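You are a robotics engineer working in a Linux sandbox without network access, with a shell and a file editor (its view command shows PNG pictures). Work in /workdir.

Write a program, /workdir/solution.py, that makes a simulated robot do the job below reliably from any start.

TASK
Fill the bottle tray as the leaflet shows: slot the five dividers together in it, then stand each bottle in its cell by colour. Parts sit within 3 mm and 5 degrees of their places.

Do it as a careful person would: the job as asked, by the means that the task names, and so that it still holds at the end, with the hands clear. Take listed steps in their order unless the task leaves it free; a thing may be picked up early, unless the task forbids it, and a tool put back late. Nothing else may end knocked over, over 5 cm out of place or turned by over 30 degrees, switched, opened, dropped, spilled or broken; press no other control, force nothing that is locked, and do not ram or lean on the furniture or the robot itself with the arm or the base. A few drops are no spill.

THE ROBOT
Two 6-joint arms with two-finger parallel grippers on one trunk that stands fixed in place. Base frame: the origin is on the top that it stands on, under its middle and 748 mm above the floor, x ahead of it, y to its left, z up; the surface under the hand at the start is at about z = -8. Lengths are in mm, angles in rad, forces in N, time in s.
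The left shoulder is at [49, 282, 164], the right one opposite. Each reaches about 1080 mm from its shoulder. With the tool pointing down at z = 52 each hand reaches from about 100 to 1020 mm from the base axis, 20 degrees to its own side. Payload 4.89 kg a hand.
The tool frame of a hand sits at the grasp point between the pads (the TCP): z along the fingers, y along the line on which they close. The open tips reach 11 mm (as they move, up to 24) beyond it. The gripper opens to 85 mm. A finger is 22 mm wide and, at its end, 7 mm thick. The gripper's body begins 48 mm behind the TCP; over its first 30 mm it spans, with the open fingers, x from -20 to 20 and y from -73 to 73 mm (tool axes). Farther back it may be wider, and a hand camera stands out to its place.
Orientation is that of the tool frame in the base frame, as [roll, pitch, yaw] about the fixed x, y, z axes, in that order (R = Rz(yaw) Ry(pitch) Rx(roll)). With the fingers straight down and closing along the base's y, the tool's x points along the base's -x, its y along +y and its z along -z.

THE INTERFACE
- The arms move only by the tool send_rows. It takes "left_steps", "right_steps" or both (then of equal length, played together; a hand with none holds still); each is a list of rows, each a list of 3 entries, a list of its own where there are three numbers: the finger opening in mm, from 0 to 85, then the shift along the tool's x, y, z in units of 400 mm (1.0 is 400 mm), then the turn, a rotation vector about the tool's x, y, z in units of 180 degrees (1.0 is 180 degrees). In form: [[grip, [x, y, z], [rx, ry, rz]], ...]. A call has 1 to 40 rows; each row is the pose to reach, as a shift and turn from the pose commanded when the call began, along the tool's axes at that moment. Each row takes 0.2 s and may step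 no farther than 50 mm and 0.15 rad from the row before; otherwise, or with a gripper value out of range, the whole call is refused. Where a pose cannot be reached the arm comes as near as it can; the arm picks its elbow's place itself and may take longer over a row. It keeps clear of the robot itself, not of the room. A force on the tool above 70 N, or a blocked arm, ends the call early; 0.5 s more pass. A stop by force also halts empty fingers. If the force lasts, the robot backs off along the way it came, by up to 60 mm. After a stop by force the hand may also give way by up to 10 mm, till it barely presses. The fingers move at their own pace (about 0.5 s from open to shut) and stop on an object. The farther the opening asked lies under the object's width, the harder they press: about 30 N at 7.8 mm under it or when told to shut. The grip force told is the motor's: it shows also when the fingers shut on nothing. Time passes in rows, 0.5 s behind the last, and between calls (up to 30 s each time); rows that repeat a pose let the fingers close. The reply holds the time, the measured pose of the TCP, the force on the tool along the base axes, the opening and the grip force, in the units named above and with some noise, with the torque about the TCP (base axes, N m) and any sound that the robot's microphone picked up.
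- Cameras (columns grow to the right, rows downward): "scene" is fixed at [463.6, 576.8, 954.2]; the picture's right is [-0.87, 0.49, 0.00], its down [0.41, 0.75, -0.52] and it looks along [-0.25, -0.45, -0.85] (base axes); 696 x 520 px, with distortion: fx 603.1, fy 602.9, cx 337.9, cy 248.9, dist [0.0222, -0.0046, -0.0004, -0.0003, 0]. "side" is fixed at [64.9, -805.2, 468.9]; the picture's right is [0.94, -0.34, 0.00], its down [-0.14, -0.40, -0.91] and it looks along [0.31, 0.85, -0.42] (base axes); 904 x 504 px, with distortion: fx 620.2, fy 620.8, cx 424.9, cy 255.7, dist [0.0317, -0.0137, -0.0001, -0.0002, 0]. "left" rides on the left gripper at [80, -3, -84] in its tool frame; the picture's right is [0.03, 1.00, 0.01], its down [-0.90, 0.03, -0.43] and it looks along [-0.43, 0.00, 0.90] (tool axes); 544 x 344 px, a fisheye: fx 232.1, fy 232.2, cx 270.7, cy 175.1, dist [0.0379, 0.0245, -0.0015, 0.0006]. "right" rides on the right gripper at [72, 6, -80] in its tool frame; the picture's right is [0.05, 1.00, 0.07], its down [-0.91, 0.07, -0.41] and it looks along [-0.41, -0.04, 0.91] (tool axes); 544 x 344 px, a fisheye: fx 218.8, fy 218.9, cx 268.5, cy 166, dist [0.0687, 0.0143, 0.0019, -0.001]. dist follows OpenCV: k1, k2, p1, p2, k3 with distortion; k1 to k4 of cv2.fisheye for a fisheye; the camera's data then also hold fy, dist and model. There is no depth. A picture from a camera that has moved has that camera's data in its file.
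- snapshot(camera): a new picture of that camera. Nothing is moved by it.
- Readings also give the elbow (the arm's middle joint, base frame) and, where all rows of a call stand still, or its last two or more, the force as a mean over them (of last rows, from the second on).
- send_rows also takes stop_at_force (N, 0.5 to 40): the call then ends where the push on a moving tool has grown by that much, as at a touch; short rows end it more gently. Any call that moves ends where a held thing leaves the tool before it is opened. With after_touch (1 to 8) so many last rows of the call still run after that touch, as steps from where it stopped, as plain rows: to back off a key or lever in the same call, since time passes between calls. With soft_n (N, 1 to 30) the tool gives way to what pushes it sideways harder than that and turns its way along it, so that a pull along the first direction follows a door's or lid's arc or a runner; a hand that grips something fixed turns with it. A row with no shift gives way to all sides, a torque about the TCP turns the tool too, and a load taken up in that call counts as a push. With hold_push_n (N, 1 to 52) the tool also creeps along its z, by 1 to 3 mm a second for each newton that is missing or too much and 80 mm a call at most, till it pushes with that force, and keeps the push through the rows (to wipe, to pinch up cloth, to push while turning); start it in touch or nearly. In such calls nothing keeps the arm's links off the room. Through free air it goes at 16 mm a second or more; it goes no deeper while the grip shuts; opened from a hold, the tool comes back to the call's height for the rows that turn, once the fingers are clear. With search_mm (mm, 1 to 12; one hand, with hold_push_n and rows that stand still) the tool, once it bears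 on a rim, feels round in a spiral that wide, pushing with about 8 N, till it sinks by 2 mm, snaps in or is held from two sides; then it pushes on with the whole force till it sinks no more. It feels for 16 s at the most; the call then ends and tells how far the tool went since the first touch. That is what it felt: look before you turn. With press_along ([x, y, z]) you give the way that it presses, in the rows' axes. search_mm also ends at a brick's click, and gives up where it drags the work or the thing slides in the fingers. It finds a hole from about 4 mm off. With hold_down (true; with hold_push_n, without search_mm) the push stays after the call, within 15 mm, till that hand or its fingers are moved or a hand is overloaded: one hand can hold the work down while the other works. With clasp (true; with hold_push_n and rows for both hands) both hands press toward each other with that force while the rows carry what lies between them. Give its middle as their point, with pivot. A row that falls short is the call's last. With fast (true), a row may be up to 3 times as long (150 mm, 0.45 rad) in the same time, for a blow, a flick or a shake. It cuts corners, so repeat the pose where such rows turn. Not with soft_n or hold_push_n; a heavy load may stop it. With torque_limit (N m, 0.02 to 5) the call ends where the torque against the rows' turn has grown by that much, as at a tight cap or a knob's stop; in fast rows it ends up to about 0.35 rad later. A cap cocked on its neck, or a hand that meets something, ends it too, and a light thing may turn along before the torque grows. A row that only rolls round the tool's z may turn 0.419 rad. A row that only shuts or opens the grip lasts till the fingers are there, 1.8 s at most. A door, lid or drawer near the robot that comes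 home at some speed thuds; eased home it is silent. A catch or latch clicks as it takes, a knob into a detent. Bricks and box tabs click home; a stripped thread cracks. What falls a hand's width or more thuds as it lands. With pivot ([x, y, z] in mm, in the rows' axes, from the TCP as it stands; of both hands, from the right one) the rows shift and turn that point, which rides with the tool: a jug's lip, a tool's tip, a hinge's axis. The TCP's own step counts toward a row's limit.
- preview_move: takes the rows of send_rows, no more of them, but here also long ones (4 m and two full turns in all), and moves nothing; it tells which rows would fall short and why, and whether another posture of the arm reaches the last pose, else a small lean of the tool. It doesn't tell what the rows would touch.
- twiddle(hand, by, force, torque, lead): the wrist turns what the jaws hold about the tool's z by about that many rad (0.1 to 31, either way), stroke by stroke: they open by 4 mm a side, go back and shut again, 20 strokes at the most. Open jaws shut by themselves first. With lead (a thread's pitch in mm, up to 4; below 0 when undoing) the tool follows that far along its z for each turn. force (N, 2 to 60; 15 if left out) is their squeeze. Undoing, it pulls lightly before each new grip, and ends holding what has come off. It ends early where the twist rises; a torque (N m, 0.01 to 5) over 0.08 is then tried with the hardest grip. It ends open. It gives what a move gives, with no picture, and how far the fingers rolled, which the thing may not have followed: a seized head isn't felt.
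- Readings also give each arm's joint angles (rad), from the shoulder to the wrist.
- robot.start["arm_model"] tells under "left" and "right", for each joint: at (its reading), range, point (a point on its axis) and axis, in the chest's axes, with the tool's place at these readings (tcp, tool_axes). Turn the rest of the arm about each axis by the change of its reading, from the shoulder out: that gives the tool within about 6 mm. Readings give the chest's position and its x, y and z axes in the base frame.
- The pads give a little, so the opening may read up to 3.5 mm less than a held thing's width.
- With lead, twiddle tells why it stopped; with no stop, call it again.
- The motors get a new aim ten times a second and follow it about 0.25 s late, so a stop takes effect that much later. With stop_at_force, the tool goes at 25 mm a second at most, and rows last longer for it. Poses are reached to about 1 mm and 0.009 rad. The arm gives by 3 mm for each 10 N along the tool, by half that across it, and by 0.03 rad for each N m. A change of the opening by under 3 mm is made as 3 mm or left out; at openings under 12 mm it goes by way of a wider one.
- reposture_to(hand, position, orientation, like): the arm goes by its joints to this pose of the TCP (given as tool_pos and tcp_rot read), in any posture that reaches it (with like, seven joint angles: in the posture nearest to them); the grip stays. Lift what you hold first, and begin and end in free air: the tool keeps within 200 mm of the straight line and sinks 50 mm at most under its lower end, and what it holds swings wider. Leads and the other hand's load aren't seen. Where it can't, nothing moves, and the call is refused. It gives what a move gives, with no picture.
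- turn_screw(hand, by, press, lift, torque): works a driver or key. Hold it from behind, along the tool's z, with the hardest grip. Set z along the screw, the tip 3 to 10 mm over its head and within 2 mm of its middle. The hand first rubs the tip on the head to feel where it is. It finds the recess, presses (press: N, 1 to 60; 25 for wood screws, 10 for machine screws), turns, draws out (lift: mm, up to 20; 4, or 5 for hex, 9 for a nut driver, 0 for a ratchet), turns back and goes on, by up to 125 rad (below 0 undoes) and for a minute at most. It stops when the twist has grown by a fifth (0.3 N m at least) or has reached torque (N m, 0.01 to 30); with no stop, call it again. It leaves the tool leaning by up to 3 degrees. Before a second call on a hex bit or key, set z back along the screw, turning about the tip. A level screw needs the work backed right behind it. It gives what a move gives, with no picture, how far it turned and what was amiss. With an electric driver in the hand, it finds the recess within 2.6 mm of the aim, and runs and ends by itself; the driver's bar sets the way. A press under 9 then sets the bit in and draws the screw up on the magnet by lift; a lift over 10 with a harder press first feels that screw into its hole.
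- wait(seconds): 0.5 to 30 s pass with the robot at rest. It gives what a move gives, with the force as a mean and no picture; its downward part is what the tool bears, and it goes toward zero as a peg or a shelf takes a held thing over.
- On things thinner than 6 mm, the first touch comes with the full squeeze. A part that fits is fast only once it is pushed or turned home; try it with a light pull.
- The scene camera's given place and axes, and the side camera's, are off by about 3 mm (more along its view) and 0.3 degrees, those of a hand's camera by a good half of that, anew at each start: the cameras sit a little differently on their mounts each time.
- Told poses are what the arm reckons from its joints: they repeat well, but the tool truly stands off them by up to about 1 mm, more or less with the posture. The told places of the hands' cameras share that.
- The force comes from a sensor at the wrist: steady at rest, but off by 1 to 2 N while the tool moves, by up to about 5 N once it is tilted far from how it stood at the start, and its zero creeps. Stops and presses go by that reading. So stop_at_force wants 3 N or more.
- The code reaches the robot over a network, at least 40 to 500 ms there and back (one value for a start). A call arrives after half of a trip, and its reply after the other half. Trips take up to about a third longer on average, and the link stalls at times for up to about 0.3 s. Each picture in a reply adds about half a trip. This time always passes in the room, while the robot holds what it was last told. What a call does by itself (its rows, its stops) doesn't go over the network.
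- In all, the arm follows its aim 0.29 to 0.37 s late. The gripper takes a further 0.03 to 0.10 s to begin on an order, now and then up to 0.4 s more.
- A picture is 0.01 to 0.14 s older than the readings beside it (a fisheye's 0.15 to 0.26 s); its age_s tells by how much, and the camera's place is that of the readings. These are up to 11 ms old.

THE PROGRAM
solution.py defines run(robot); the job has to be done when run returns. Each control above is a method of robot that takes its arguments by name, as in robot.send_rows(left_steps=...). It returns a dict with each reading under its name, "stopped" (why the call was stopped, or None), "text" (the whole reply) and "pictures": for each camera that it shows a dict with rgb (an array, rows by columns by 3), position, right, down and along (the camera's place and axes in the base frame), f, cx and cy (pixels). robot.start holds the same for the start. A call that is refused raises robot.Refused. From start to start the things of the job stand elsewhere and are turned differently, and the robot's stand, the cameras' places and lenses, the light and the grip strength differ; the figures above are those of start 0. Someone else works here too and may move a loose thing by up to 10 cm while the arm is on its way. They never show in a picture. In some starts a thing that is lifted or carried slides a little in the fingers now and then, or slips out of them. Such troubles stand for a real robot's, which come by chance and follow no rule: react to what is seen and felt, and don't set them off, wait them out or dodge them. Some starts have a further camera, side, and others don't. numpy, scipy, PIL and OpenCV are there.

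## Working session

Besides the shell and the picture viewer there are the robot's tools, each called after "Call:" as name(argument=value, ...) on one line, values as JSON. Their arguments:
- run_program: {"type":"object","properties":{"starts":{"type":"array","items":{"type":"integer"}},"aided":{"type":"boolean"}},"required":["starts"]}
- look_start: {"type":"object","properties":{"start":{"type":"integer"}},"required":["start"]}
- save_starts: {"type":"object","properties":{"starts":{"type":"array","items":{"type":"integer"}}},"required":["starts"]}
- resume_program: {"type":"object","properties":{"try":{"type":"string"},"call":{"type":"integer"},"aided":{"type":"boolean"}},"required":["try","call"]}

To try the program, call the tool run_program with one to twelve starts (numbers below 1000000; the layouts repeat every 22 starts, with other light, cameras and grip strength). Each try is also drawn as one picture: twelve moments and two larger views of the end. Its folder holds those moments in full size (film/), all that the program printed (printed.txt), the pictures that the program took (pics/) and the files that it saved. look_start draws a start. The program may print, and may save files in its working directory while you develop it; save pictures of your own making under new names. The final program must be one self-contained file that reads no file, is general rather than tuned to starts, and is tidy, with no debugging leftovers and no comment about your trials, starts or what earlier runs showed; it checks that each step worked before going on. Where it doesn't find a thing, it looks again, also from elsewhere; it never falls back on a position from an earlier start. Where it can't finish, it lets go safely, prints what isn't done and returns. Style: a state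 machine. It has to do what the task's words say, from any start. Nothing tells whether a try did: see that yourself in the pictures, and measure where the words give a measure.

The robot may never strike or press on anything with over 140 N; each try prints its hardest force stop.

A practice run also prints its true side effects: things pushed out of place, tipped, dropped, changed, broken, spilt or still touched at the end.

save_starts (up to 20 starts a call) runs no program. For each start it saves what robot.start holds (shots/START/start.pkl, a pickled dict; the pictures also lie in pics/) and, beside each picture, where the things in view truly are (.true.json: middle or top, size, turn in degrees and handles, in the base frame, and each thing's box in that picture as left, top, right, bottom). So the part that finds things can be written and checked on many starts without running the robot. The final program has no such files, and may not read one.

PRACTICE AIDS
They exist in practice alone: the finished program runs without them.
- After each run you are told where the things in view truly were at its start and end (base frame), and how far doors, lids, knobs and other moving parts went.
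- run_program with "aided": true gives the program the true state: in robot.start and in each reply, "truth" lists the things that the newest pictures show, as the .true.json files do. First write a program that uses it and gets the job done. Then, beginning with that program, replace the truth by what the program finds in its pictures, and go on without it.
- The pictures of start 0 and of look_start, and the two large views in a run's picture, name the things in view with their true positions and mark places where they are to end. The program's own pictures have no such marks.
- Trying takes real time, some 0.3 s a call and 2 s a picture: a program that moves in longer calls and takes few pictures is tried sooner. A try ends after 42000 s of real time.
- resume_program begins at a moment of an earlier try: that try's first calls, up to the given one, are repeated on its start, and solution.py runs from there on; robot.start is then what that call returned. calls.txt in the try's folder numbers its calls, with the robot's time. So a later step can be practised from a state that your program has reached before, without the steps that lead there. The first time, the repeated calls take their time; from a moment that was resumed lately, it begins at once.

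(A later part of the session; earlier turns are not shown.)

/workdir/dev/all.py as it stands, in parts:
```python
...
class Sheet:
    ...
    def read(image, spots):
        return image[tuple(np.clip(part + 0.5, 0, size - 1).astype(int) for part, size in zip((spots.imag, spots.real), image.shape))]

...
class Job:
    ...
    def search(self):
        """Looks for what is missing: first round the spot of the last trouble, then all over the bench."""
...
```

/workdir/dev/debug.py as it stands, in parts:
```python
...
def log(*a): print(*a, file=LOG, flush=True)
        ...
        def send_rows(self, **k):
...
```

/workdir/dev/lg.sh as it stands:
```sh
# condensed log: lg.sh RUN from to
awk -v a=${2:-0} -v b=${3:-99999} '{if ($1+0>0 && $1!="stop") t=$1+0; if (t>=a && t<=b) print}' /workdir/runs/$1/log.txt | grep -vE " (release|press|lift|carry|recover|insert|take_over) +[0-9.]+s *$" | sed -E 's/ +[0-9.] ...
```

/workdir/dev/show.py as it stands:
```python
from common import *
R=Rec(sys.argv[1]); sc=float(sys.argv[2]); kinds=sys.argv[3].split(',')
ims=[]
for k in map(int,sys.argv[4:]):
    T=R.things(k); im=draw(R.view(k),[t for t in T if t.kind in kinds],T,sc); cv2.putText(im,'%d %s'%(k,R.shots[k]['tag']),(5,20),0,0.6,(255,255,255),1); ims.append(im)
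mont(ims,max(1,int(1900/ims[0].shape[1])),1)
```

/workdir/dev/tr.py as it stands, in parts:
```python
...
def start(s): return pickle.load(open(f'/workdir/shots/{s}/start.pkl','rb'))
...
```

```bash
cd /workdir/dev; for s in 110 112 114 116 118 120 125 129; do grep -E " (survey|feel|calibrate) " ../runs/021_start$s/log.txt | cut -c1-90; done; sh lg.sh 021_start125 0 200; sh lg.sh 021_start129 0 330; sh lg.sh 021_start118 90 300
```

```text
   27   0 survey    64.0s table -4.3 tray err[-1.2 -0.7 -0.3] tilt 0.0/0 0.77/0.84/2668 0.
   50   9 feel      12.1s table -4.1 tray   missing [] leaflet True []
   86   9 calibrate 27.5s table -4.1 tray err[-0.6 -0.7 -0.1] tilt 0.0/0 0.99/0.99/4529 mi
   27   0 survey    61.2s table -6.4 tray err[-0.4  0.5 -2.4] tilt 0.0/0 0.91/0.95/2438 0.
   49   9 feel      11.7s table -4.7 tray   missing [] leaflet True []
   86   9 calibrate 27.8s table -4.7 tray err[ 0.   0.2 -0.7] tilt 0.0/0 0.97/0.99/4339 mi
   33   0 survey    68.2s table -1.3 tray err[ 0.6  0.3 -1.3] tilt 0.0/0 0.85/0.65/2609 0.
   60   9 feel      13.9s table -0.3 tray   missing [] leaflet True []
  101   9 calibrate 29.7s table -0.3 tray err[ 0.5  0.5 -0.3] tilt 0.0/0 0.97/0.99/4536 mi
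   29   0 survey    62.9s table -3.4 tray err[ 0.3 -0.6 -0.4] tilt 0.0/0 0.98/0.98/2977 0.
   52  10 feel      12.8s table -3.5 tray   missing [] leaflet True []
   88  10 calibrate 26.3s table -3.5 tray err[ 0.3 -0.4 -0.5] tilt 0.0/0 0.99/1.00/4862 mi
   29   0 survey    62.4s table -3.0 tray err[-0.5 -0.1 -2. ] tilt 0.0/0 0.85/0.73/2744 0.
   55  10 feel      13.8s table -1.4 tray   missing [] leaflet True []
   92  10 calibrate 27.2s table -1.4 tray err[-0.2 -0.  -0.4] tilt 0.0/0 0.97/0.99/4658 mi
   36   0 survey    67.7s table -0.3 tray err[ 0.3 -0.4  0.7] tilt 0.0/0 0.93/0.96/2425 0.
   63   9 feel      14.1s table -0.8 tray   missing [] leaflet True []
  107   9 calibrate 30.6s table -0.8 tray err[ 0.1 -0.2  0.2] tilt 0.0/0 0.97/0.99/4323 mi
   34   0 survey    65.2s table -6.9 tray err[-0.5  0.  -2.9] tilt 0.0/0 0.83/0.89/2906 0.
   54  10 feel       9.0s table -6.9 tray   missing [] leaflet True []
   30   0 survey    63.9s table -5.4 tray err[-1.1 -0.2 -2.4] tilt 0.0/0 0.79/0.81/2153 0.
   54   9 feel      12.4s table -3.7 tray   missing [] leaflet True []
   91   9 calibrate 27.3s table -3.7 tray err[-0.3 -0.2 -0.7] tilt 0.0/0 0.98/0.95/4003 mi
inject {'long': 0.25, 'short': 0.4, 'bottle': 0.25, 'rows': (2, 22), 'most': 5}
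 34 0 survey miss [] []
 stop left [294.6 59.1 65.7] F [-1.2 -0.4 4.8] w 6.0 the force [] short 14.6
 54 10 feel miss [] []
 73 10 search miss [] []
 73 16 examine miss [] []
 73 16 choose long at [347.7 298.1 28.1] by left w4 p[ 0. 46.] dir[ 0. -0. -1.] cost 2.2 
 80 16 approach err[ 0.2 -0.3 -2.9] tilt 0.0/0 0.99/1.00/178 d[ 0.6 0.6 0. -0. -0. -0.1]
 90 17 grasp 
 stop left [300.3 196.6 177.4] F [ 0.5 0.8 -0.2] w 0.0 INJECTED: the held thing left the tool [] short 36.4
 119 17 search miss [('short', None), ('long', None)] [] leads [([318.5, 232.8, 73.2]), ([238.3, 141.1, 87.4])]
 153 23 examine miss [] [('short', ([345.6, 348.5, 38.6]), 'err[-1.4 13.5 -0.4] tilt 24.8/0'), ('long', ([318.5, 232.8, 73.2]), 'err[-0.5 -1.2 -2.8] tilt 90.3/90')] leads
 153 28 examine miss [] [('short', ([345.6, 348.5, 38.6]), ''), ('long', ([318.5, 232.8, 73.2]), '')]
 153 28 choose long at [318.5 232.8 73.2] by left w4 p[48. 46.] dir[-0.7 -0. -0.7] cost 28.7 
 172 28 approach err[-4.1 4.9 -1.7] tilt 90.6/90 0.97/0.97/60 d[-5.5 1.1 -4.4 0.3 -0.2 -0. ]
 172 29 choose 
 193 29 search miss [('short', None)] [('short', ([345.6, 348.9, 38.2]), 'err[-1.4 13.9 -0.8] tilt 24.8/0'), ('long', ([318.6, 233. , 73.4]), 'err[-0.4 -1. -2.6] tilt 90.
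no side camera
inject {'long': 0.25, 'short': 0.4, 'bottle': 0.25, 'rows': (2, 22), 'most': 5}
 30 0 survey miss [] []
 stop left [205.8 90.6 24.3] F [0.1 0.3 0.6] w 0.0 the force [] short 16.7
 54 9 feel miss [] []
 91 9 calibrate miss [] []
 91 15 choose long at [239.4 368.7 31.3] by right w4 p[ 0. 46.] dir[ 0. -0. -1.] cost 16.2 
 103 15 approach err[-0.8 -0.4 -0.7] tilt 0.0/0 1.00/1.00/182 d[-0.2 0.1 -0. -0. -0. 0.1]
 111 16 grasp 
 120 16 show 
 122 16 align err[-0.4 -0.2 -0.3] tilt 0.5/1 0.81/0.91/283 d[ 0.1 0.5 -0.1 0.4 0.2 0.1] n6 W 
 stop right [207.6 90.3 59.3] F [0.3 0.9 0.7] w 4.0 the forc [] short 6.5
 136 20 check off [-0.5 -0.7] 1.00/1.00/124 true err[-0.5 -0.4 -0.7] tilt 0.0/1
 136 21 choose short at [200.4 429.6 39.3] by left w4 p[20. 58.] dir[-0.5 -0. -0.9] cost 15.6 
 150 21 approach err[-0.1 -0.3 -0.7] tilt 0.0/0 0.94/0.60/93 d[ 0.4 -0.2 -0. 0. -0. -0.2]
 158 22 grasp 
 175 22 show 
 185 22 align n130 W 
 stop left [197.6 167.6 119.9] F [-1.1 -1.5 1.3] w 4.0 out of reach ["rm can: row 10 (row 10: the arm would meet the robot's body; short by 5.0 mm and 0.0 rad)"] short 48
 192 30 show 
 stop left [197.4 167.7 122. ] F [-0.8 -1.7 -0.9] w 4.0 out of reach ["rm can: row 1 (row 1: the arm would meet the robot's body; short by 12.0 mm and 0.035 rad)"] short 
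 194 30 align err[ 7.7 -0.3 0. ] tilt 0.5/22 0.57/0.47/136 d[-0.1 -0.2 2.5 0.2 -0.3 0. ] n32 W 
 stop left [231. 163.5 125.7] F [-1.6 -1.2 1.6] w 0.0 the force ["rm can: row 16 (row 16: the arm would meet the robot's body; short by 3.0 mm and 0.0 rad)"] short 41.0
 206 32 check 
 206 33 choose 
 229 33 search miss [('short', None)] [] leads [([215.2, 167.7, 70.8])]
 255 38 examine miss [] [('short', ([215.7, 167.7, 71. ]), 'err[-0.3 -0.3 -0. ] tilt 16.8/17')]
 255 43 examine miss [] [('short', ([215.7, 167.7, 71. ]), '')]
 255 43 choose short at [215.7 167.7 71. ] by left w4 p[20. 58.] dir[ 0. -0. -1.] cost 2.6 
 261 43 approach err[-1.3 -0.1 0.8] tilt 17.4/17 1.00/0.99/94 d[-1.2 0.1 0.5 -0.3 0.6 -0. ]
 270 44 grasp 
 279 44 show 
 281 44 align err[ 0.5 -0.1 0.4] tilt 0.5/0 0.93/0.89/136 d[-0.3 0.1 0.3 -0.1 0.1 -0.2] n6 W 
 stop left [223.1 168.8 72.6] F [ 0.2 -0.8 0.4] w 4.0 the force [] short 6.4
 stop left [242.6 163.4 111.2] F [-0.1 -0.2 0.4] w 4.0 the force [] short 26.9
 300 48 check 
 300 49 choose 
 322 49 search miss [('short', None)] [] leads [([267.4, 165.4, 56.7])]
 92 10 calibrate miss [] []
 92 16 choose long at [328.5 308.4 33.6] by left w4 p[ 0. 46.] dir[ 0. -0. -1.] cost 2.1 
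 100 16 approach err[-0.7 -0.3 -0.4] tilt 0.0/0 0.86/1.00/180 d[-0. 0.6 0. -0. 0. 0.1]
 108 17 grasp 
 stop left [225.1 79.3 146.1] F [ 0.2 -0.6 0.4] w 0.0 INJECTED: the held thing left the tool [] short -0.5
 136 17 search miss [('long', None)] [] leads [([246.8, 69.2, 29.6])]
 164 23 examine miss [] [('long', ([246.9, 69.2, 29.8]), 'err[-0.1 0.2 -0.2] tilt 84.5/85')]
 164 28 examine miss [] [('long', ([246.9, 69.2, 29.8]), '')]
 164 28 choose 
 stop left [278.9 69. 63.7] F [ 0.4 -0.8 0.8] w 0.0 the force [] short 17.9
 stop left [318.1 69.3 65.3] F [-3.5 -0.5 9.4] w 0.0 [] short 1.6
 190 28 drag 
 204 28 search miss [('long', None)] [] leads [([270.8, 64.3, 29.7])]
 233 34 examine miss [] [('long', ([270.8, 64.2, 29.8]), 'err[-0.2 0.2 -0.2] tilt 84.6/85')]
 233 39 examine miss [] [('long', ([270.8, 64.2, 29.8]), '')]
 233 39 choose 
 stop left [212.9 77.8 44.9] F [-1.2 -0.9 2. ] w 0.0 the force [] short 15.9
 stop left [174.6 88.6 37.3] F [ 0.7 -0.8 2.2] w 0.0 [] short -7.6
 258 39 drag 
 272 39 search miss [('long', None)] [] leads [([270.6, 65.3, 28.1])]
 300 45 examine miss [] [('long', ([270.7, 65.4, 28.4]), 'err[-0.3 0.4 0.4] tilt 91.4/91')]
 300 50 examine miss [] [('long', ([270.7, 65.4, 28.4]), '')]
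 300 50 choose 
 stop left [298.7 66.4 61.6] F [-0.3 -0.6 2.1] w 0.0 the force [] short 16.9
 stop left [336.5 76.6 64. ] F [-4.9 -0.8 10. ] w 0.0 [] short 2.4
```

```bash
cd /workdir/dev; for r in 021_start118 021_start125 020_start24 020_start26; do echo $r; grep -n "passed its\|limit" ../runs/$r/calls.txt | head -5 | cut -c1-300; done; sed -n 30,50p ../runs/021_start125/calls.txt | cut -c1-220; grep -h "stop" ../runs/021_start118/log.txt | cut -c1-150 | grep -v "w 0.0"; grep -h "stop" ../runs/020_start24/log.txt | cut -c1-150 | grep -v "w 0.0"
```

```text
021_start118
021_start125
020_start24
020_start26
30 50.8 s send_rows
31 53.5 s send_rows
32 53.8 s preview_move
33 59.2 s send_rows
34 59.5 s snapshot
35 60.0 s preview_move
36 63.9 s send_rows
37 64.2 s snapshot
38 64.8 s preview_move
39 67.9 s send_rows
40 68.2 s snapshot
41 68.7 s preview_move
42 72.7 s send_rows
43 73.0 s snapshot
44 73.4 s snapshot
45 73.9 s snapshot
46 75.8 s preview_move
47 80.2 s send_rows
48 80.5 s snapshot
49 82.7 s send_rows
50 83.9 s send_rows
      stop left [383.7  48.5  63.8] F [-0.1  0.8  0.7] w 68.7 stopped in row 8 (left hand): the force  [] short 9.4
```

```bash
cd /workdir; cat > solution.py <<'E'
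import numpy as np
def run(robot):
    print(robot.start['left_tool_pos'], robot.start['left_tcp_rot'], robot.start['left_grip_width'])
    for k in range(5):
        r = robot.send_rows(left_steps=[[0.0, [0, 0, (k > 0) * 0.05], [0, 0, 0]]], **({'stop_at_force': 5} if k else {}))
        print(k, r['left_tool_pos'], r['left_grip_width'], r['left_wrist_force'], r['stopped'])
    for c in ('left', 'scene', 'right'): robot.snapshot(camera=c)
    robot.send_rows(left_steps=[[0.0, [0, 0, -0.1 * k], [0, 0, 0]] for k in range(1, 6)])
    n = 0
    for i in range(24):
        robot.send_rows(left_steps=[[85.0, [0, 0, 0], [0, 0, 0]]])
        s = (i % 3 - 1) * 0.05
        r = robot.send_rows(left_steps=[[0.0, [0, 0, s * k], [0, 0, 0]] for k in range(5 if s else 1)])
        if r['stopped']: n += 1; print(i, s, r['left_tool_pos'], r['left_grip_width'], r['stopped'][:80])
    print('stops', n)
    raise SystemError('experiment only')
E
```

```text
(no output)
```

Call:
resume_program(try="021_start125", call=30)

```text
start 125: the program crashed; ended at 161 s after 57 calls; force stops 0; side effects: none; picture: runs/022_start125/film.png
truly, at the start (base frame, mm): bottle tray middle [294.0, 60.0, 19.0], turned -105.0 degrees; long divider middle [348.0, 299.0, 31.0], turned 2.0 degrees; short divider middle [345.0, 371.0, 39.0], turned -178.0 degrees; short divider middle [347.0, 335.0, 39.0], turned -178.0 degrees; short divider middle [350.0, 263.0, 39.0], turned -178.0 degrees; short divider middle [351.0, 227.0, 39.0], turned -178.0 degrees; floor polish bottle middle [258.0, -134.0, 48.0], turned 21.0 degrees; floor polish bottle middle [124.0, -211.0, 48.0], turned -144.0 degrees; lemon oil bottle middle [452.0, -168.0, 48.0], turned 176.0 degrees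; lemon oil bottle middle [466.0, -275.0, 48.0], turned 132.0 degrees; pine wash bottle middle [112.0, -29.0, 48.0], turned 90.0 degrees; pine wash bottle middle [270.0, -263.0, 48.0], turned -23.0 degrees; rinse aid bottle middle [387.0, -247.0, 48.0], turned 18.0 degrees; rinse aid bottle middle [198.0, -223.0, 48.0], turned 8.0 degrees; silver dip bottle middle [266.0, -333.0, 48.0], turned 44.0 degrees; silver dip bottle middle [392.0, -27.0, 48.0], turned 11.0 degrees
truly, at the end (base frame, mm): bottle tray middle [237.0, 62.0, 19.0], turned -105.0 degrees; long divider middle [348.0, 299.0, 31.0], turned 2.0 degrees; short divider middle [345.0, 371.0, 39.0], turned -178.0 degrees; short divider middle [347.0, 335.0, 39.0], turned -178.0 degrees; short divider middle [350.0, 263.0, 39.0], turned -178.0 degrees; short divider middle [351.0, 227.0, 39.0], turned -178.0 degrees; floor polish bottle middle [258.0, -134.0, 48.0], turned 21.0 degrees; floor polish bottle middle [124.0, -211.0, 48.0], turned -144.0 degrees; lemon oil bottle middle [452.0, -168.0, 48.0], turned 176.0 degrees; lemon oil bottle middle [466.0, -275.0, 48.0], turned 132.0 degrees; pine wash bottle middle [112.0, -29.0, 48.0], turned 90.0 degrees; pine wash bottle middle [270.0, -263.0, 48.0], turned -23.0 degrees; rinse aid bottle middle [387.0, -247.0, 48.0], turned 18.0 degrees; rinse aid bottle middle [198.0, -223.0, 48.0], turned 8.0 degrees; silver dip bottle middle [266.0, -333.0, 48.0], turned 44.0 degrees; silver dip bottle middle [392.0, -27.0, 48.0], turned 11.0 degrees
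[293.8, 59.7, 131.0] [3.141, 0.002, 2.876] 85.3
0 [293.7, 59.7, 130.9] 0.0 [0.6, -0.9, 0.2] None
1 [293.6, 60.0, 111.1] 0.0 [1.0, -0.4, 0.0] None
2 [293.4, 60.1, 90.8] 0.0 [0.7, 0.5, 0.1] None
3 [293.6, 60.0, 70.5] 0.0 [0.9, 0.3, -0.4] None
4 [294.4, 59.6, 65.5] 0.0 [0.1, 0.4, 2.1] stopped in row 1 (left hand): the force on the tool changed by as much as was asked; the commanded pose now lies on the row's line, as far along as the tool got
stops 0
Traceback (most recent call last):
  File "solution.py", line 16, in run
    raise SystemError('experiment only')
SystemError: experiment only
```

```bash
cd /workdir/dev; python show.py 021_start118 0.85 long 24 26 47 49; cp m1.png m2.png; python show.py 021_start129 1.15 long,short 22 23 25 30 31 35; sh lg.sh 021_start129 330 620
```

```text
 348 54 examine miss [] [('short', ([268.9, 165.6, 58.3]), 'err[-0.1 0.6 0.3] tilt 44.0/44')]
 348 59 examine miss [] [('short', ([268.9, 165.6, 58.3]), '')]
 348 59 choose short at [268.9 165.6 58.3] by left w4 p[20. 58.] dir[-0.5 -0. -0.9] cost 14.9 
 359 59 approach err[1.7 0.5 1.1] tilt 42.8/44 0.92/0.97/66 d[-1.8 -0. -0.6 -0.6 -1.2 -0.5]
 368 60 grasp 
 378 60 show 
 380 60 align err[-0.5 -0.1 0.8] tilt 0.4/0 0.96/0.95/139 d[-0.3 -0.3 0.2 0.2 -0.3 -0.1] n6 W 
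 stop left [281.1 162.8 67.8] F [2.3 0.7 1.4] w 4.0 the force [] short 6.0
 stop left [256.9 168.3 96.4] F [1.7 0.6 2.3] w 0.0 the force [] short 10.5
 399 64 check off [ 0.2 -0.8] 0.89/0.99/66 true err[-0.5 0.2 -0.7] tilt 0.0/1
 399 65 choose short at [220.3 399. 39.3] by right w4 p[20. 58.] dir[ 0. -0. -1.] cost 17.5 
 413 65 approach err[ 0.4 -0.2 -0.7] tilt 0.0/0 0.93/0.71/80 d[-0. -0.2 0. 0. -0. -0.1]
 421 66 grasp 
 434 66 show 
 436 66 align err[-0.2 -0.8 -0.8] tilt 0.2/0 0.88/0.96/139 d[ 0.4 -0.3 0.3 -0.1 -0. -0.2] n6 W 
 stop right [265.6 116.2 71.3] F [-0.3 0.6 1.8] w 4.0 the forc [] short 5.0
 stop right [245. 121.7 94.3] F [-0.2 0.5 2. ] w 0.0 the forc [] short 10.0
 457 70 check off [-0.1 0. ] 1.00/0.99/54 true err[-0.9 -0.6 -0.7] tilt 0.0/0
 457 71 choose short at [259. 338.3 39.3] by left w4 p[20. 58.] dir[ 0. -0. -1.] cost 3.6 
 461 71 approach err[-0.2 -0.3 -0.7] tilt 0.0/0 0.96/0.72/80 d[ 0. 0.4 0. 0. 0. -0.2]
 470 72 grasp 
 486 72 show 
 488 72 align err[-0.1 0.6 0.4] tilt 0.8/0 0.89/0.89/132 d[ 0.2 -0.1 0.3 0.2 0.2 0.1] n6 W 
 stop left [258.9 69.5 71.1] F [ 0.2 -0.3 0.4] w 4.0 the force [] short 6.4
 stop left [240. 74.5 94.3] F [ 0.2 -0.3 2.1] w 0.0 the force [] short 10.0
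 508 76 check off [-0.1 -0.6] 1.00/0.99/54 true err[-0.4 0.4 -0.7] tilt 0.0/0
 508 77 choose short at [277.8 308.1 39.3] by left w4 p[20. 58.] dir[ 0. -0. -1.] cost 3.5 
 511 77 approach err[-0.1 0.4 -0.7] tilt 0.0/0 0.96/0.72/80 d[ 0.3 0.3 -0. 0. -0. -0.1]
 520 78 grasp 
 534 78 show 
 536 78 align err[ 0.2 -0. -0.4] tilt 0.6/1 0.86/0.89/133 d[ 0.2 0.3 -0.1 0.3 -0.2 0. ] n6 W 
 stop left [252.6 21.6 71.9] F [0.2 0. 0.9] w 4.0 the force [] short 5.7
 stop left [232.4 27.1 94.1] F [ 0.1 -0.3 1. ] w 0.0 the force [] short 9.8
 557 82 check off [0.1 0.2] 1.00/0.99/54 true err[-0.2 -0.4 -0.7] tilt 0.0/0
 557 83 choose green bottle at [ 221.3 -290.1 48.3] by right w24 p[ 0. 96.] dir[ 0. -0. -1.] cost 0.9 
 565 83 approach err[-0.9 0.3 -0.7] tilt 0.0/0 0.79/0.87/76 d[ 0.8 0.3 -0. -0. 0. 0. ]
 575 84 grasp 
 591 84 show 
 594 84 align err[ 0.4 -0.9 -1.3] tilt 0.7/1 0.74/0.80/116 d[-0.8 -0.2 -0.8 0. -0.7 -0. ] n35 W 
 stop right [264.7 92.2 110.2] F [-0.2 0.5 1.7] w 24.0 the forc [] short 5.1
 609 88 check off [-0.9 -0.7] 0.94/0.97/52 true err[ 0.7 -0.7 -0.7] tilt 0.0/0
 609 89 choose yellow bottle at [ 273.9 -244.2 48.3] by right w24 p[ 0. 96.] dir[ 0. -0. -1.] cost 0.1 
 618 89 approach err[-1.4 0.5 -0.7] tilt 0.0/0 0.84/0.93/76 d[-0.4 -0.3 0. 0. -0. 0. ]
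```

View /workdir/dev/m2.png

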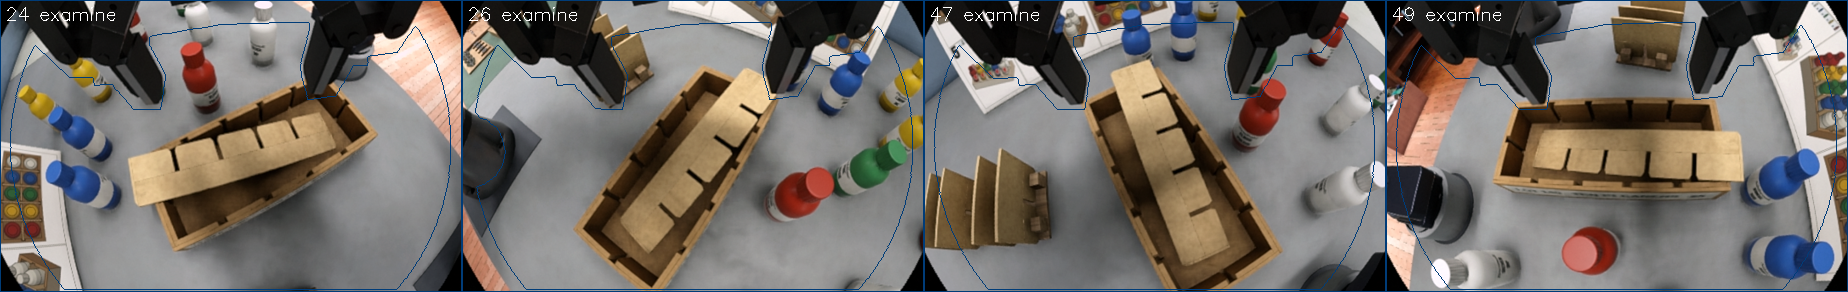

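View /workdir/dev/m1.png

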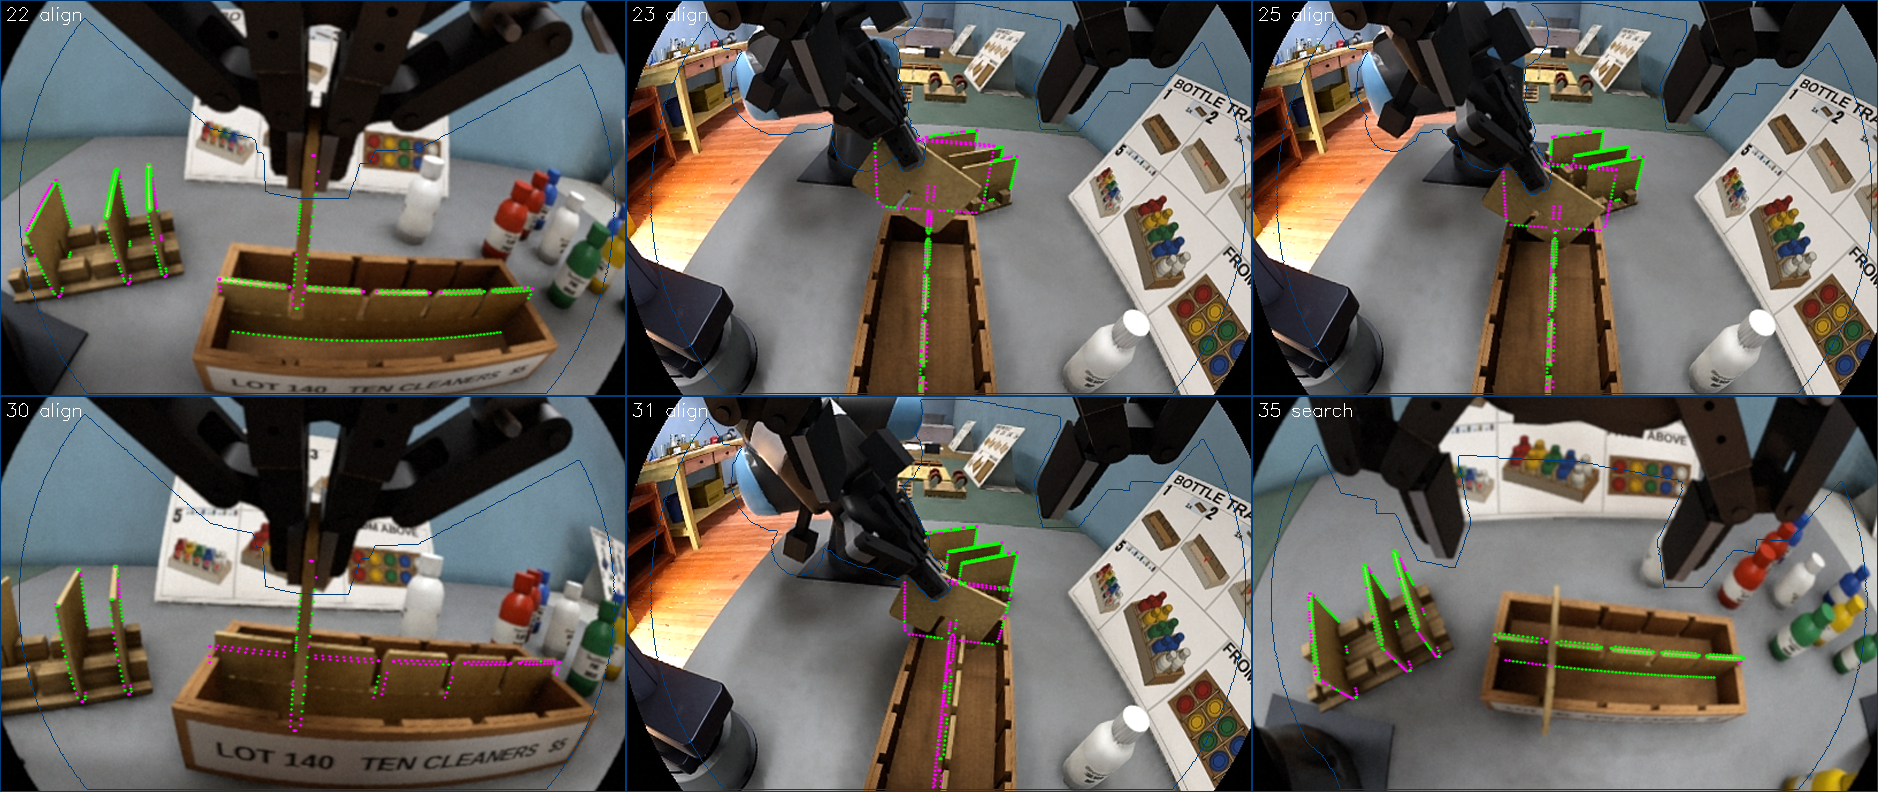

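```bash
cd /workdir/dev; sh lg.sh 021_start129 620 2000 | grep -vE " (grasp|show|align|approach|check|drag) |stop" | cut -c1-150 | head -32
```

```text
 657 95 choose blue bottle at [ 340.8 -333.9 48.3] by right w24 p[ 0. 96.] dir[ 0. -0. -1.] cost 0.1 
 693 101 choose white bottle at [ 338.6 -184.3 48.3] by right w24 p[ 0. 96.] dir[ 0. -0. -1.] cost 0.1 
 727 107 choose red bottle at [ 396.6 -157.8 48.3] by right w24 p[ 0. 96.] dir[ 0. -0. -1.] cost 0.0 
 770 113 choose yellow bottle at [ 65.2 -119.4 48.3] by right w24 p[ 0. 96.] dir[ 0. -0. -1.] cost 0.2 
 816 119 choose green bottle at [ 254.6 -144.9 48.3] by right w24 p[ 0. 96.] dir[ 0. -0. -1.] cost 0.2 
 851 125 choose green bottle at [216.5 96.2 52.3] by left w24 p[ 0. 96.] dir[ 0. -0. -1.] cost 0.8 ENGAGED 
 880 127 choose blue bottle at [ 434.8 -221.6 48.3] by right w24 p[ 0. 96.] dir[ 0. -0. -1.] cost 0.2 
 922 133 choose red bottle at [335.4 -77.1 48.3] by right w24 p[ 0. 96.] dir[ 0. -0. -1.] cost 0.2 
 966 139 choose red bottle at [232.4 192.9 52.3] by left w24 p[ 0. 96.] dir[ 0. -0. -1.] cost 1.8 ENGAGED 
 996 141 choose white bottle at [362. 32.6 48.3] by left w24 p[ 0. 96.] dir[ 0. -0. -1.] cost 0.1 
 1035 142 search miss [('bottle', 'white')] [] leads [([370.9, 6.7, 17.5])]
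 1064 147 examine miss [] [('white bottle', ([371.9, 5.7, 17.8]), 'err[-1.1 -0.3 0.8] tilt 95.4/95')]
 1064 152 examine miss [] [('white bottle', ([371.9, 5.7, 17.8]), '')]
 1064 152 choose white bottle at [371.9 5.7 17.8] by left w24 p[ 0. 96.] dir[-0.9 -0. -0.5] cost 26.6 
 1118 158 choose 
 1137 158 inspect miss [('long', None)] []
 1137 161 choose 
 1158 161 search miss [('long', None)] [] leads [([322.5, 81.8, -0.9])]
 1190 166 examine miss [] [('long', ([322. , 81.5, -1.6]), 'err[-1. -0.5 -0.6] tilt 90.1/90')]
 1190 171 examine miss [] [('long', ([322. , 81.5, -1.6]), '')]
 1190 171 choose 
 1232 171 search miss [('long', None)] [] leads [([361.8, 16.3, -1.3])]
 1260 176 examine miss [] [('long', ([361.1, 16. , -1.8]), 'err[-0.9 -0. -0.8] tilt 90.7/90')]
 1260 181 examine miss [] [('long', ([361.1, 16. , -1.8]), '')]
 1260 181 choose 
 1310 181 search miss [('long', None)] [] leads [([361.4, -22.7, -1.4])]
 1341 186 examine miss [] [('long', ([361.9, -22.2, -1.1]), 'err[-0.1 -0.2 -0.1] tilt 90.9/90')]
 1341 191 examine miss [] [('long', ([361.9, -22.2, -1.1]), '')]
 1341 191 choose 
 1381 191 search miss [('long', None)] [] leads [([361.8, -60.3, -1.6])]
 1412 196 examine miss [] [('long', ([362.3, -59.9, -1.3]), 'err[-0.7 0.1 -0.3] tilt 90.7/90')]
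 1412 201 examine miss [] [('long', ([362.3, -59.9, -1.3]), '')]
```

```bash
cd /workdir/dev; sh lg.sh 021_start125 190 3000 | grep -vE " (show|align|check) |stop (left|right) .* the forc|^ [0-9]+ [0-9]+ (choose|grasp) $" | awk '!/examine/ || /err/' | sed -E 's/ dir\[[^]]*\]//; s/ bottle//g' | cut -c1-135 | head -120
```

```text
 193 29 search miss [('short', None)] [('short', ([345.6, 348.9, 38.2]), 'err[-1.4 13.9 -0.8] tilt 24.8/0'), ('long', ([318.6, 233. , 7
 223 35 examine miss [] [('short', ([345.6, 348.9, 38.2]), 'err[-1.4 13.9 -0.8] tilt 24.8/0'), ('long', ([318.6, 233. , 73.4]), 'err[-0
 223 40 choose long at [318.6 233. 73.4] by left w4 p[48. 46.] cost 28.7 
 240 40 approach err[-4.3 5.1 -1.5] tilt 90.8/90 0.98/0.97/61 d[-5.8 1. -4.4 0.2 -0. 0. ]
 261 41 search miss [('short', None)] [('short', ([345.7, 348.9, 38.2]), 'err[-1.3 13.9 -0.8] tilt 24.8/0'), ('long', ([318.6, 233. , 7
 290 47 examine miss [] [('short', ([345.7, 348.9, 38.2]), 'err[-1.3 13.9 -0.8] tilt 24.8/0'), ('long', ([318.6, 233. , 73.6]), 'err[-0
 290 52 choose long at [318.6 233. 73.6] by left w4 p[48. 46.] cost 28.7 
 308 52 approach err[-4.1 4.4 -1.5] tilt 90.8/90 0.98/0.97/61 d[-5.4 0.8 -3.8 -0. 0.2 -0.1]
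 328 53 search miss [('short', None)] [('short', ([345.5, 348.8, 38.4]), 'err[-1.5 13.8 -0.6] tilt 24.9/0'), ('long', ([318.6, 232.9, 7
 358 59 examine miss [] [('short', ([345.5, 348.8, 38.4]), 'err[-1.5 13.8 -0.6] tilt 24.9/0'), ('long', ([318.6, 232.9, 73.6]), 'err[-0
 358 64 choose long at [318.6 232.9 73.6] by left w4 p[48. 46.] cost 28.8 
 376 64 approach err[-4.5 4.7 -1.4] tilt 90.8/90 0.98/0.97/61 d[-5.9 0.9 -4. 0. 0.2 -0. ]
 397 65 search miss [('short', None)] [('short', ([345.7, 349. , 38.2]), 'err[-1.3 14. -0.8] tilt 24.9/0'), ('long', ([318.8, 233.1, 73
 426 71 examine miss [] [('short', ([345.7, 349. , 38.2]), 'err[-1.3 14. -0.8] tilt 24.9/0'), ('long', ([318.8, 233.1, 73.6]), 'err[-0.
 426 76 choose long at [318.8 233.1 73.6] by left w4 p[48. 46.] cost 29.0 
 444 76 approach err[-4.2 4.6 -1.6] tilt 90.7/90 1.00/0.97/61 d[-5.6 0.8 -3.8 -0.2 0.1 0. ]
 444 77 choose long at [314.8 238.6 74.4] by left w4 p[48. 46.] cost 28.9 
 447 77 approach err[-4.4 5. -1.2] tilt 90.6/90 0.98/0.98/59 d[-0.4 0.4 -0.4 -0.1 -0.3 -0.2]
 467 78 search miss [('short', None)] [('short', ([345.8, 348.8, 38.4]), 'err[-1.2 13.8 -0.6] tilt 24.9/0'), ('long', ([318.7, 232.9, 7
 496 84 examine miss [] [('short', ([345.8, 348.8, 38.4]), 'err[-1.2 13.8 -0.6] tilt 24.9/0'), ('long', ([318.7, 232.9, 73.6]), 'err[-0
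 496 89 choose long at [318.7 232.9 73.6] by left w4 p[48. 46.] cost 28.6 
 514 89 approach err[-3.6 4.4 -1.4] tilt 90.7/90 0.98/0.97/61 d[-5.1 0.9 -4.1 0. 0. 0. ]
 535 90 search miss [('short', None)] [('short', ([345.7, 348.9, 38.3]), 'err[-1.3 13.9 -0.7] tilt 25.0/0'), ('long', ([318.8, 233. , 7
 564 96 examine miss [] [('short', ([345.7, 348.9, 38.3]), 'err[-1.3 13.9 -0.7] tilt 25.0/0'), ('long', ([318.8, 233. , 73.6]), 'err[-0
 564 101 choose long at [318.8 233. 73.6] by left w4 p[48. 46.] cost 28.6 
 582 101 approach err[-3.6 4.2 -1.5] tilt 90.7/90 0.97/0.97/61 d[-5. 0.9 -3.8 -0. 0.1 0. ]
 582 102 choose long at [315.4 238.2 74.5] by left w4 p[48. 46.] cost 28.6 
 585 102 approach err[-3.2 3.6 -1.4] tilt 90.5/90 1.00/0.98/58 d[ 0.6 0.1 0.5 -0.2 -0.1 -0.1]
 631 108 choose short at [343.2 373.4 36.6] by left w4 p[20. 58.] cost 3.6 
 658 108 approach err[ 0.7 -0. -2.4] tilt 0.3/0 0.82/0.72/79 d[ 2.3 -2.6 -0. -0. 0. -0.6]
 stop left [236.1 136.5 158.1] F [0.3 0.1 1. ] w 0.0 INJECTED: the held thing left the tool [] short 0.1
 697 109 search miss [('short', None)] [] leads [([268. , 170.2, 72.4])]
 726 115 examine miss [] [('short', ([268.1, 170.1, 73.1]), 'err[ 0.1 -0.9 -1.9] tilt 20.5/21')]
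 726 120 choose short at [268.1 170.1 73.1] by left w4 p[20. 58.] cost 2.6 
 733 120 approach err[ 1.1 0.7 -3.9] tilt 20.5/21 0.79/0.88/91 d[-0.7 -0.9 -2.5 0.1 1.2 0.2]
 778 126 choose short at [346.1 333.9 36.1] by left w4 p[20. 58.] cost 2.8 
 781 126 approach err[-1.3 -0.2 -2.9] tilt 0.0/0 0.96/0.43/79 d[-0.4 0.9 -0. -0. 0. 0. ]
 830 132 choose short at [350. 266.5 36.1] by left w4 p[20. 58.] cost 2.7 
 833 132 approach err[-0.6 1.7 -2.9] tilt 0.0/4 0.89/0.99/80 d[-0.6 0.2 -0. -0. -0. 0.2]
 883 138 choose short at [350.7 227.3 36.1] by left w4 p[20. 58.] cost 2.7 
 886 138 approach err[-0.6 -0.6 -2.9] tilt 0.0/0 0.82/0.43/57 d[-0.2 5.1 0. -0. -0. -1.1]
 stop left [330.3 231.9 144.2] F [1.7 0.7 0.4] w 0.0 the held t [] short -12.8
 920 139 search miss [] []
 920 145 choose short at [345.5 232.1 36.1] by left w4 p[20. 58.] cost 2.7 
 928 145 approach err[-0.3 -0.2 -2.9] tilt 0.0/0 0.94/0.72/79 d[ 0.3 0.7 0. -0. 0. -0.2]
 978 151 choose red at [ 124.5 -210.9 45.1] by right w24 p[ 0. 96.] cost 0.4 
 983 151 approach err[-0.2 1.6 -2.9] tilt 0.0/0 0.66/0.61/76 d[-0.6 1.5 -0. -0. -0. -0. ]
 stop right [ 138.8 -173.9 230.2] F [-1.3 -2.1 -0.2] w 0.0 INJECTED: the held thing left the tool [] short -3.6
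 1027 152 search miss [('bottle', 'red')] [] leads [([ 124.7, -210.2, 43.6])]
 1067 163 choose red at [ 123.8 -210. 45.6] by right w24 p[ 0. 96.] cost 0.4 
 1080 163 approach err[-1.2 1.3 -2.4] tilt 0.2/0 0.74/0.84/76 d[-1.3 0.2 -0. 0. -0. -0. ]
 1121 169 choose white at [ 264.5 -330.8 45.1] by right w24 p[ 0. 96.] cost 0.4 
 1126 169 approach err[-0.4 2.2 -2.9] tilt 0.0/0 0.86/0.85/74 d[ 1.1 0.1 0. 0. 0. -0. ]
 stop right [ 265.5 -330.4 230.4] F [-0.9 -0.9 -0.7] w 0.0 INJECTED: the held thing left the tool [] short -3.4
 1171 170 search miss [] []
 1171 176 choose white at [ 264. -332.6 45.1] by right w24 p[ 0. 96.] cost 0.4 
 1182 176 approach err[ 0.5 1.3 -2.9] tilt 0.0/0 0.89/0.83/72 d[1.4 1.9 0. 0. 0. 0. ]
 stop right [234.4 -44. 235.4] F [-1.3 -2.1 -0.7] w 0.0 INJECTED: the held thing left the tool [] short 1.6
 1223 177 search miss [('bottle', 'white')] [] leads [([ 216.6, -101.9, 33.6])]
 1317 188 search miss [('bottle', 'white')] [] leads [([565.1, 173.5, 32.2]), ([ 209. , -124.7, 21.7]), ([565.6, 170.5, 39.4]), ([ 145.
 1384 207 examine miss [] [('white', ([ 216.9, -101.5, 33.6]), 'err[-0.1 0.5 -3.4] tilt 59.5/59')] leads [([565.6, 170.5, 39.4]), ([ 14
 1384 212 choose white at [ 216.9 -101.5 33.6] by left w40 p[ 0. 42.] cost 56.5 RELAY 
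 1405 212 approach err[-2.2 -0.5 -2. ] tilt 58.4/59 0.82/0.85/67 d[ 2. -1.7 -0.6 -0.7 1.1 0. ]
 1431 213 hand_over white at [339.3 0.3 242.6] by right w40 p[ 0. 20.] cost 91.0 RELAY 
 1447 215 review 
 1462 215 hand_over white at [340. 0.1 322.4] by right w40 p[ 0. 20.] cost 91.0 RELAY 
 1478 217 review 
 1493 217 hand_over white at [339.7 90. 242.9] by right w40 p[ 0. 20.] cost 91.0 RELAY 
 1509 219 review 
 1525 219 hand_over white at [339.7 90.7 322.8] by right w40 p[ 0. 20.] cost 91.0 RELAY 
 1540 221 review 
 1556 221 hand_over white at [340.1 -89.7 243.1] by right w40 p[ 0. 20.] cost 91.0 RELAY 
 1589 223 put_down 
 1615 223 search miss [('bottle', 'white')] [] leads [([427.3, 54. , 12.6])]
 1646 229 examine miss [] [('white', ([427.1, 54.6, 11.8]), 'err[ 0.1 0.6 -4.2] tilt 89.8/90')]
 1646 234 choose white at [427.1 54.6 11.8] by left w24 p[ 0. 96.] cost 27.3 
 1661 234 approach err[-1.2 -0.8 -3.4] tilt 89.9/90 0.72/0.36/72 d[ 0.8 -1.7 0.9 -0. -0.1 -0. ]
 stop left [375.5 61.1 221.5] F [3.1 0.6 0.4] w 0.0 the held t ['heard: thud'] short -3.0
 1709 235 search miss [('bottle', 'white')] [] leads [([385.7, 63. , 12.3])]
 1740 241 examine miss [] [('white', ([385.7, 62.9, 11.9]), 'err[-0.3 -0.1 -4.1] tilt 90.6/90')]
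 1740 246 choose white at [385.7 62.9 11.9] by left w24 p[ 0. 96.] cost 27.4 
 1755 246 approach err[-0.6 -1.3 -3.1] tilt 90.8/90 0.82/0.68/72 d[ 0.9 -1.2 -0. -0.3 -0.3 -0. ]
 stop left [338.3 73.4 109.3] F [ 2.9 1.2 -0.1] w 0.0 the held t [] short -0.1
 1802 247 search miss [('bottle', 'white')] [] leads [([356.6, 72.3, 12.4])]
 1833 253 examine miss [] [('white', ([356.4, 72.3, 11.6]), 'err[ 0.4 0.3 -4.4] tilt 90.0/90')]
 1833 258 choose white at [356.4 72.3 11.6] by left w40 p[ 0. 42.] cost 45.0 RELAY 
 1852 258 approach err[-1.2 -0.2 -2.9] tilt 90.9/90 0.88/0.84/64 d[ 1.6 -0.7 1.5 -0.2 -0.9 -0. ]
 1877 259 hand_over white at [341.3 3.2 240.6] by right w24 p[ 0. 96.] cost 0.0 err[1.3 3.2 0.6] tilt 65.9/65 0.74/0.62/111 d[-0.5 -1.8
 1929 266 choose blue at [ 195.8 -225.5 45.1] by right w24 p[ 0. 96.] cost 0.3 
 1934 266 approach err[-0.5 1. -2.9] tilt 0.0/0 0.68/0.70/76 d[ 1.7 3.5 -0. -0. -0. -0. ]
 1979 272 choose green at [ 268.9 -261.1 45.1] by right w24 p[ 0. 96.] cost 0.1 
 1987 272 approach err[-1.9 0.9 -2.9] tilt 0.0/0 0.50/0.59/76 d[-0.7 -1. -0. -0. 0. -0. ]
 stop right [ 268.4 -261.8 127.3] F [-1.2 -1.3 -1.3] w 0.0 the held [] short 0.5
 2020 273 search miss [('bottle', 'green')] [] leads [([ 271.3, -262.2, 42.9])]
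 2110 284 search miss [('bottle', 'green')] [] leads [([ 269.4, -264.2, 44.4]), ([ 270.8, -263.6, 43.4])]
 2230 308 search miss [('bottle', 'green')] [] leads [([ 269.8, -263.6, 44.9]), ([ 270.6, -263.9, 43.2])]
 2351 332 search miss [('bottle', 'green')] [] leads [([ 269.8, -265.2, 43.7]), ([ 271.1, -263.9, 43.6])]
 2412 356 search miss [] []
 2412 356 choose green at [112.1 -30.1 45.1] by right w24 p[ 0. 96.] cost 0.2 
 2421 356 approach err[-1.2 -0.6 -2.9] tilt 0.0/0 0.67/0.75/76 d[-1.3 0.4 -0. 0. -0. -0. ]
 2460 362 choose green at [258.8 58.1 49.1] by left w24 p[ 0. 96.] cost 0.6 ENGAGED 
 2468 362 approach err[-0.5 -0.3 -2.9] tilt 0.0/0 0.81/0.82/53 d[ 0. 1.8 -0. -0. -0. -0. ]
 2488 364 choose yellow at [ 465.3 -274.5 45.1] by right w24 p[ 0. 96.] cost 0.0 
 2491 364 approach err[-1.5 1. -2.9] tilt 0.0/0 0.75/0.83/76 d[-0.8 0.5 -0. -0. -0. 0. ]
 2537 370 choose white at [391.5 -26.8 45.1] by right w24 p[ 0. 96.] cost 0.1 
 2540 370 approach err[-1.8 0.3 -2.9] tilt 0.0/0 0.62/0.51/74 d[-1.3 0.1 -0. -0. -0. 0. ]
 2574 376 choose red at [ 256.5 -134.2 45.1] by right w24 p[ 0. 96.] cost 0.2 
 2577 376 approach err[-1.2 0.8 -2.9] tilt 0.0/0 0.70/0.64/76 d[ 0.4 -0. -0. -0. -0. 0. ]
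 2624 382 choose blue at [ 386.3 -245.4 45.1] by right w24 p[ 0. 96.] cost 0.2 
 2629 382 approach err[-0.8 1.7 -2.9] tilt 0.0/0 0.62/0.73/76 d[-0.1 0.1 -0. -0. -0. -0. ]
 2664 388 choose yellow at [ 451.2 -166.5 45.1] by right w24 p[ 0. 96.] cost 0.2 
 2668 388 approach err[-1. 1.3 -2.9] tilt 0.0/0 0.75/0.83/76 d[-0.2 -0.2 -0. -0. -0. 0. ]
 2722 394 inspect miss [] []
 2725 397 finish 
```

```bash
cd /workdir/dev; python show.py 021_start125 1.15 bottle 210 212 213 214 234 246; python - <<'E'
import glob,re
for f in sorted(glob.glob('/workdir/runs/0[12]*/log.txt')):
    L=open(f).read().split('\n')
    for i,l in enumerate(L):
        m=re.search(r'choose .* (\w+ bottle) at \[(.*?)\] by (\w+) w(\d+) .*dir\[(.*?)\]',l)
        if m and 'ENGAGED' not in l:
            nxt=L[i+1:i+14]; t=re.search(r'tilt ([\d.]+)/',nxt[0]) if nxt else None
            if t and float(t.group(1))>20:
                res='?'
                for n in nxt:
                    if 'held t' in n: res='INJ' if 'INJ' in n else 'SLIP'; break
                    if ' recover ' in n: res='setback'; break
                    if ' align ' in n: res='ok '+n[n.find('tilt'):n.find(' n')][:70]; break
                print(f[14:-8],'w'+m.group(4),'dirz',m.group(5).split()[2],'tilt',t.group(1),res)
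E
```

```text
013_start55 w24 dirz -0.7 tilt 90.7 ok tilt 1.0/1 0.67/0.43/86 d[-0.   0.2 -0.6  0.1  0.9 -0. ]
013_start55 w24 dirz -0.3 tilt 90.6 ok tilt 0.5/0 0.84/0.91/92 d[0.2 0.4 0.  0.1 0.3 0. ]
013_start61 w24 dirz -0.3 tilt 90.1 ok tilt 0.3/0 0.80/0.81/138 d[-0.1  0.   0.1 -0.1 -0.1 -0. ]
021_start110 w24 dirz -0.7 tilt 91.1 ok tilt 0.1/1 0.70/0.71/155 d[ 0.3 -0.2 -0.1 -0.1 -0.2 -0. ]
021_start110 w40 dirz -0. tilt 90.2 ok tilt 0.7/1 0.92/0.94/96 d[-0.1 -0.3 -0.2 -0.2 -0.3  0. ]
021_start110 w40 dirz -0. tilt 90.4 ok tilt 0.2/0 0.67/0.65/120 d[ 0.1  0.5  0.2 -0.  -0.1 -0. ]
021_start112 w24 dirz -0.3 tilt 89.4 ok tilt 0.3/1 0.82/0.55/139 d[ 0.2 -0.1  0.1  0.2 -0.2 -0. ]
021_start114 w40 dirz -0. tilt 90.7 ok tilt 0.3/0 0.72/0.74/108 d[-0.6  0.1 -0.6 -0.  -0.2  0. ]
021_start120 w24 dirz -0.3 tilt 89.6 ok tilt 0.7/1 0.82/0.67/143 d[-1.3  1.   0.8  0.2  0.6  0. ]
021_start125 w40 dirz -0.7 tilt 58.4 setback
021_start125 w24 dirz -0.3 tilt 89.9 SLIP
021_start125 w24 dirz -0.3 tilt 90.8 SLIP
021_start125 w40 dirz -0. tilt 90.9 ok tilt 0.1/0 0.93/0.91/112 d[ 0.1  0.   0.1 -0.1 -0.   0. ]
021_start129 w24 dirz -0.5 tilt 95.4 ok tilt 0.5/0 0.84/0.91/125 d[-0.6 -0.1  0.5  0.1 -0.3  0. ]
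```

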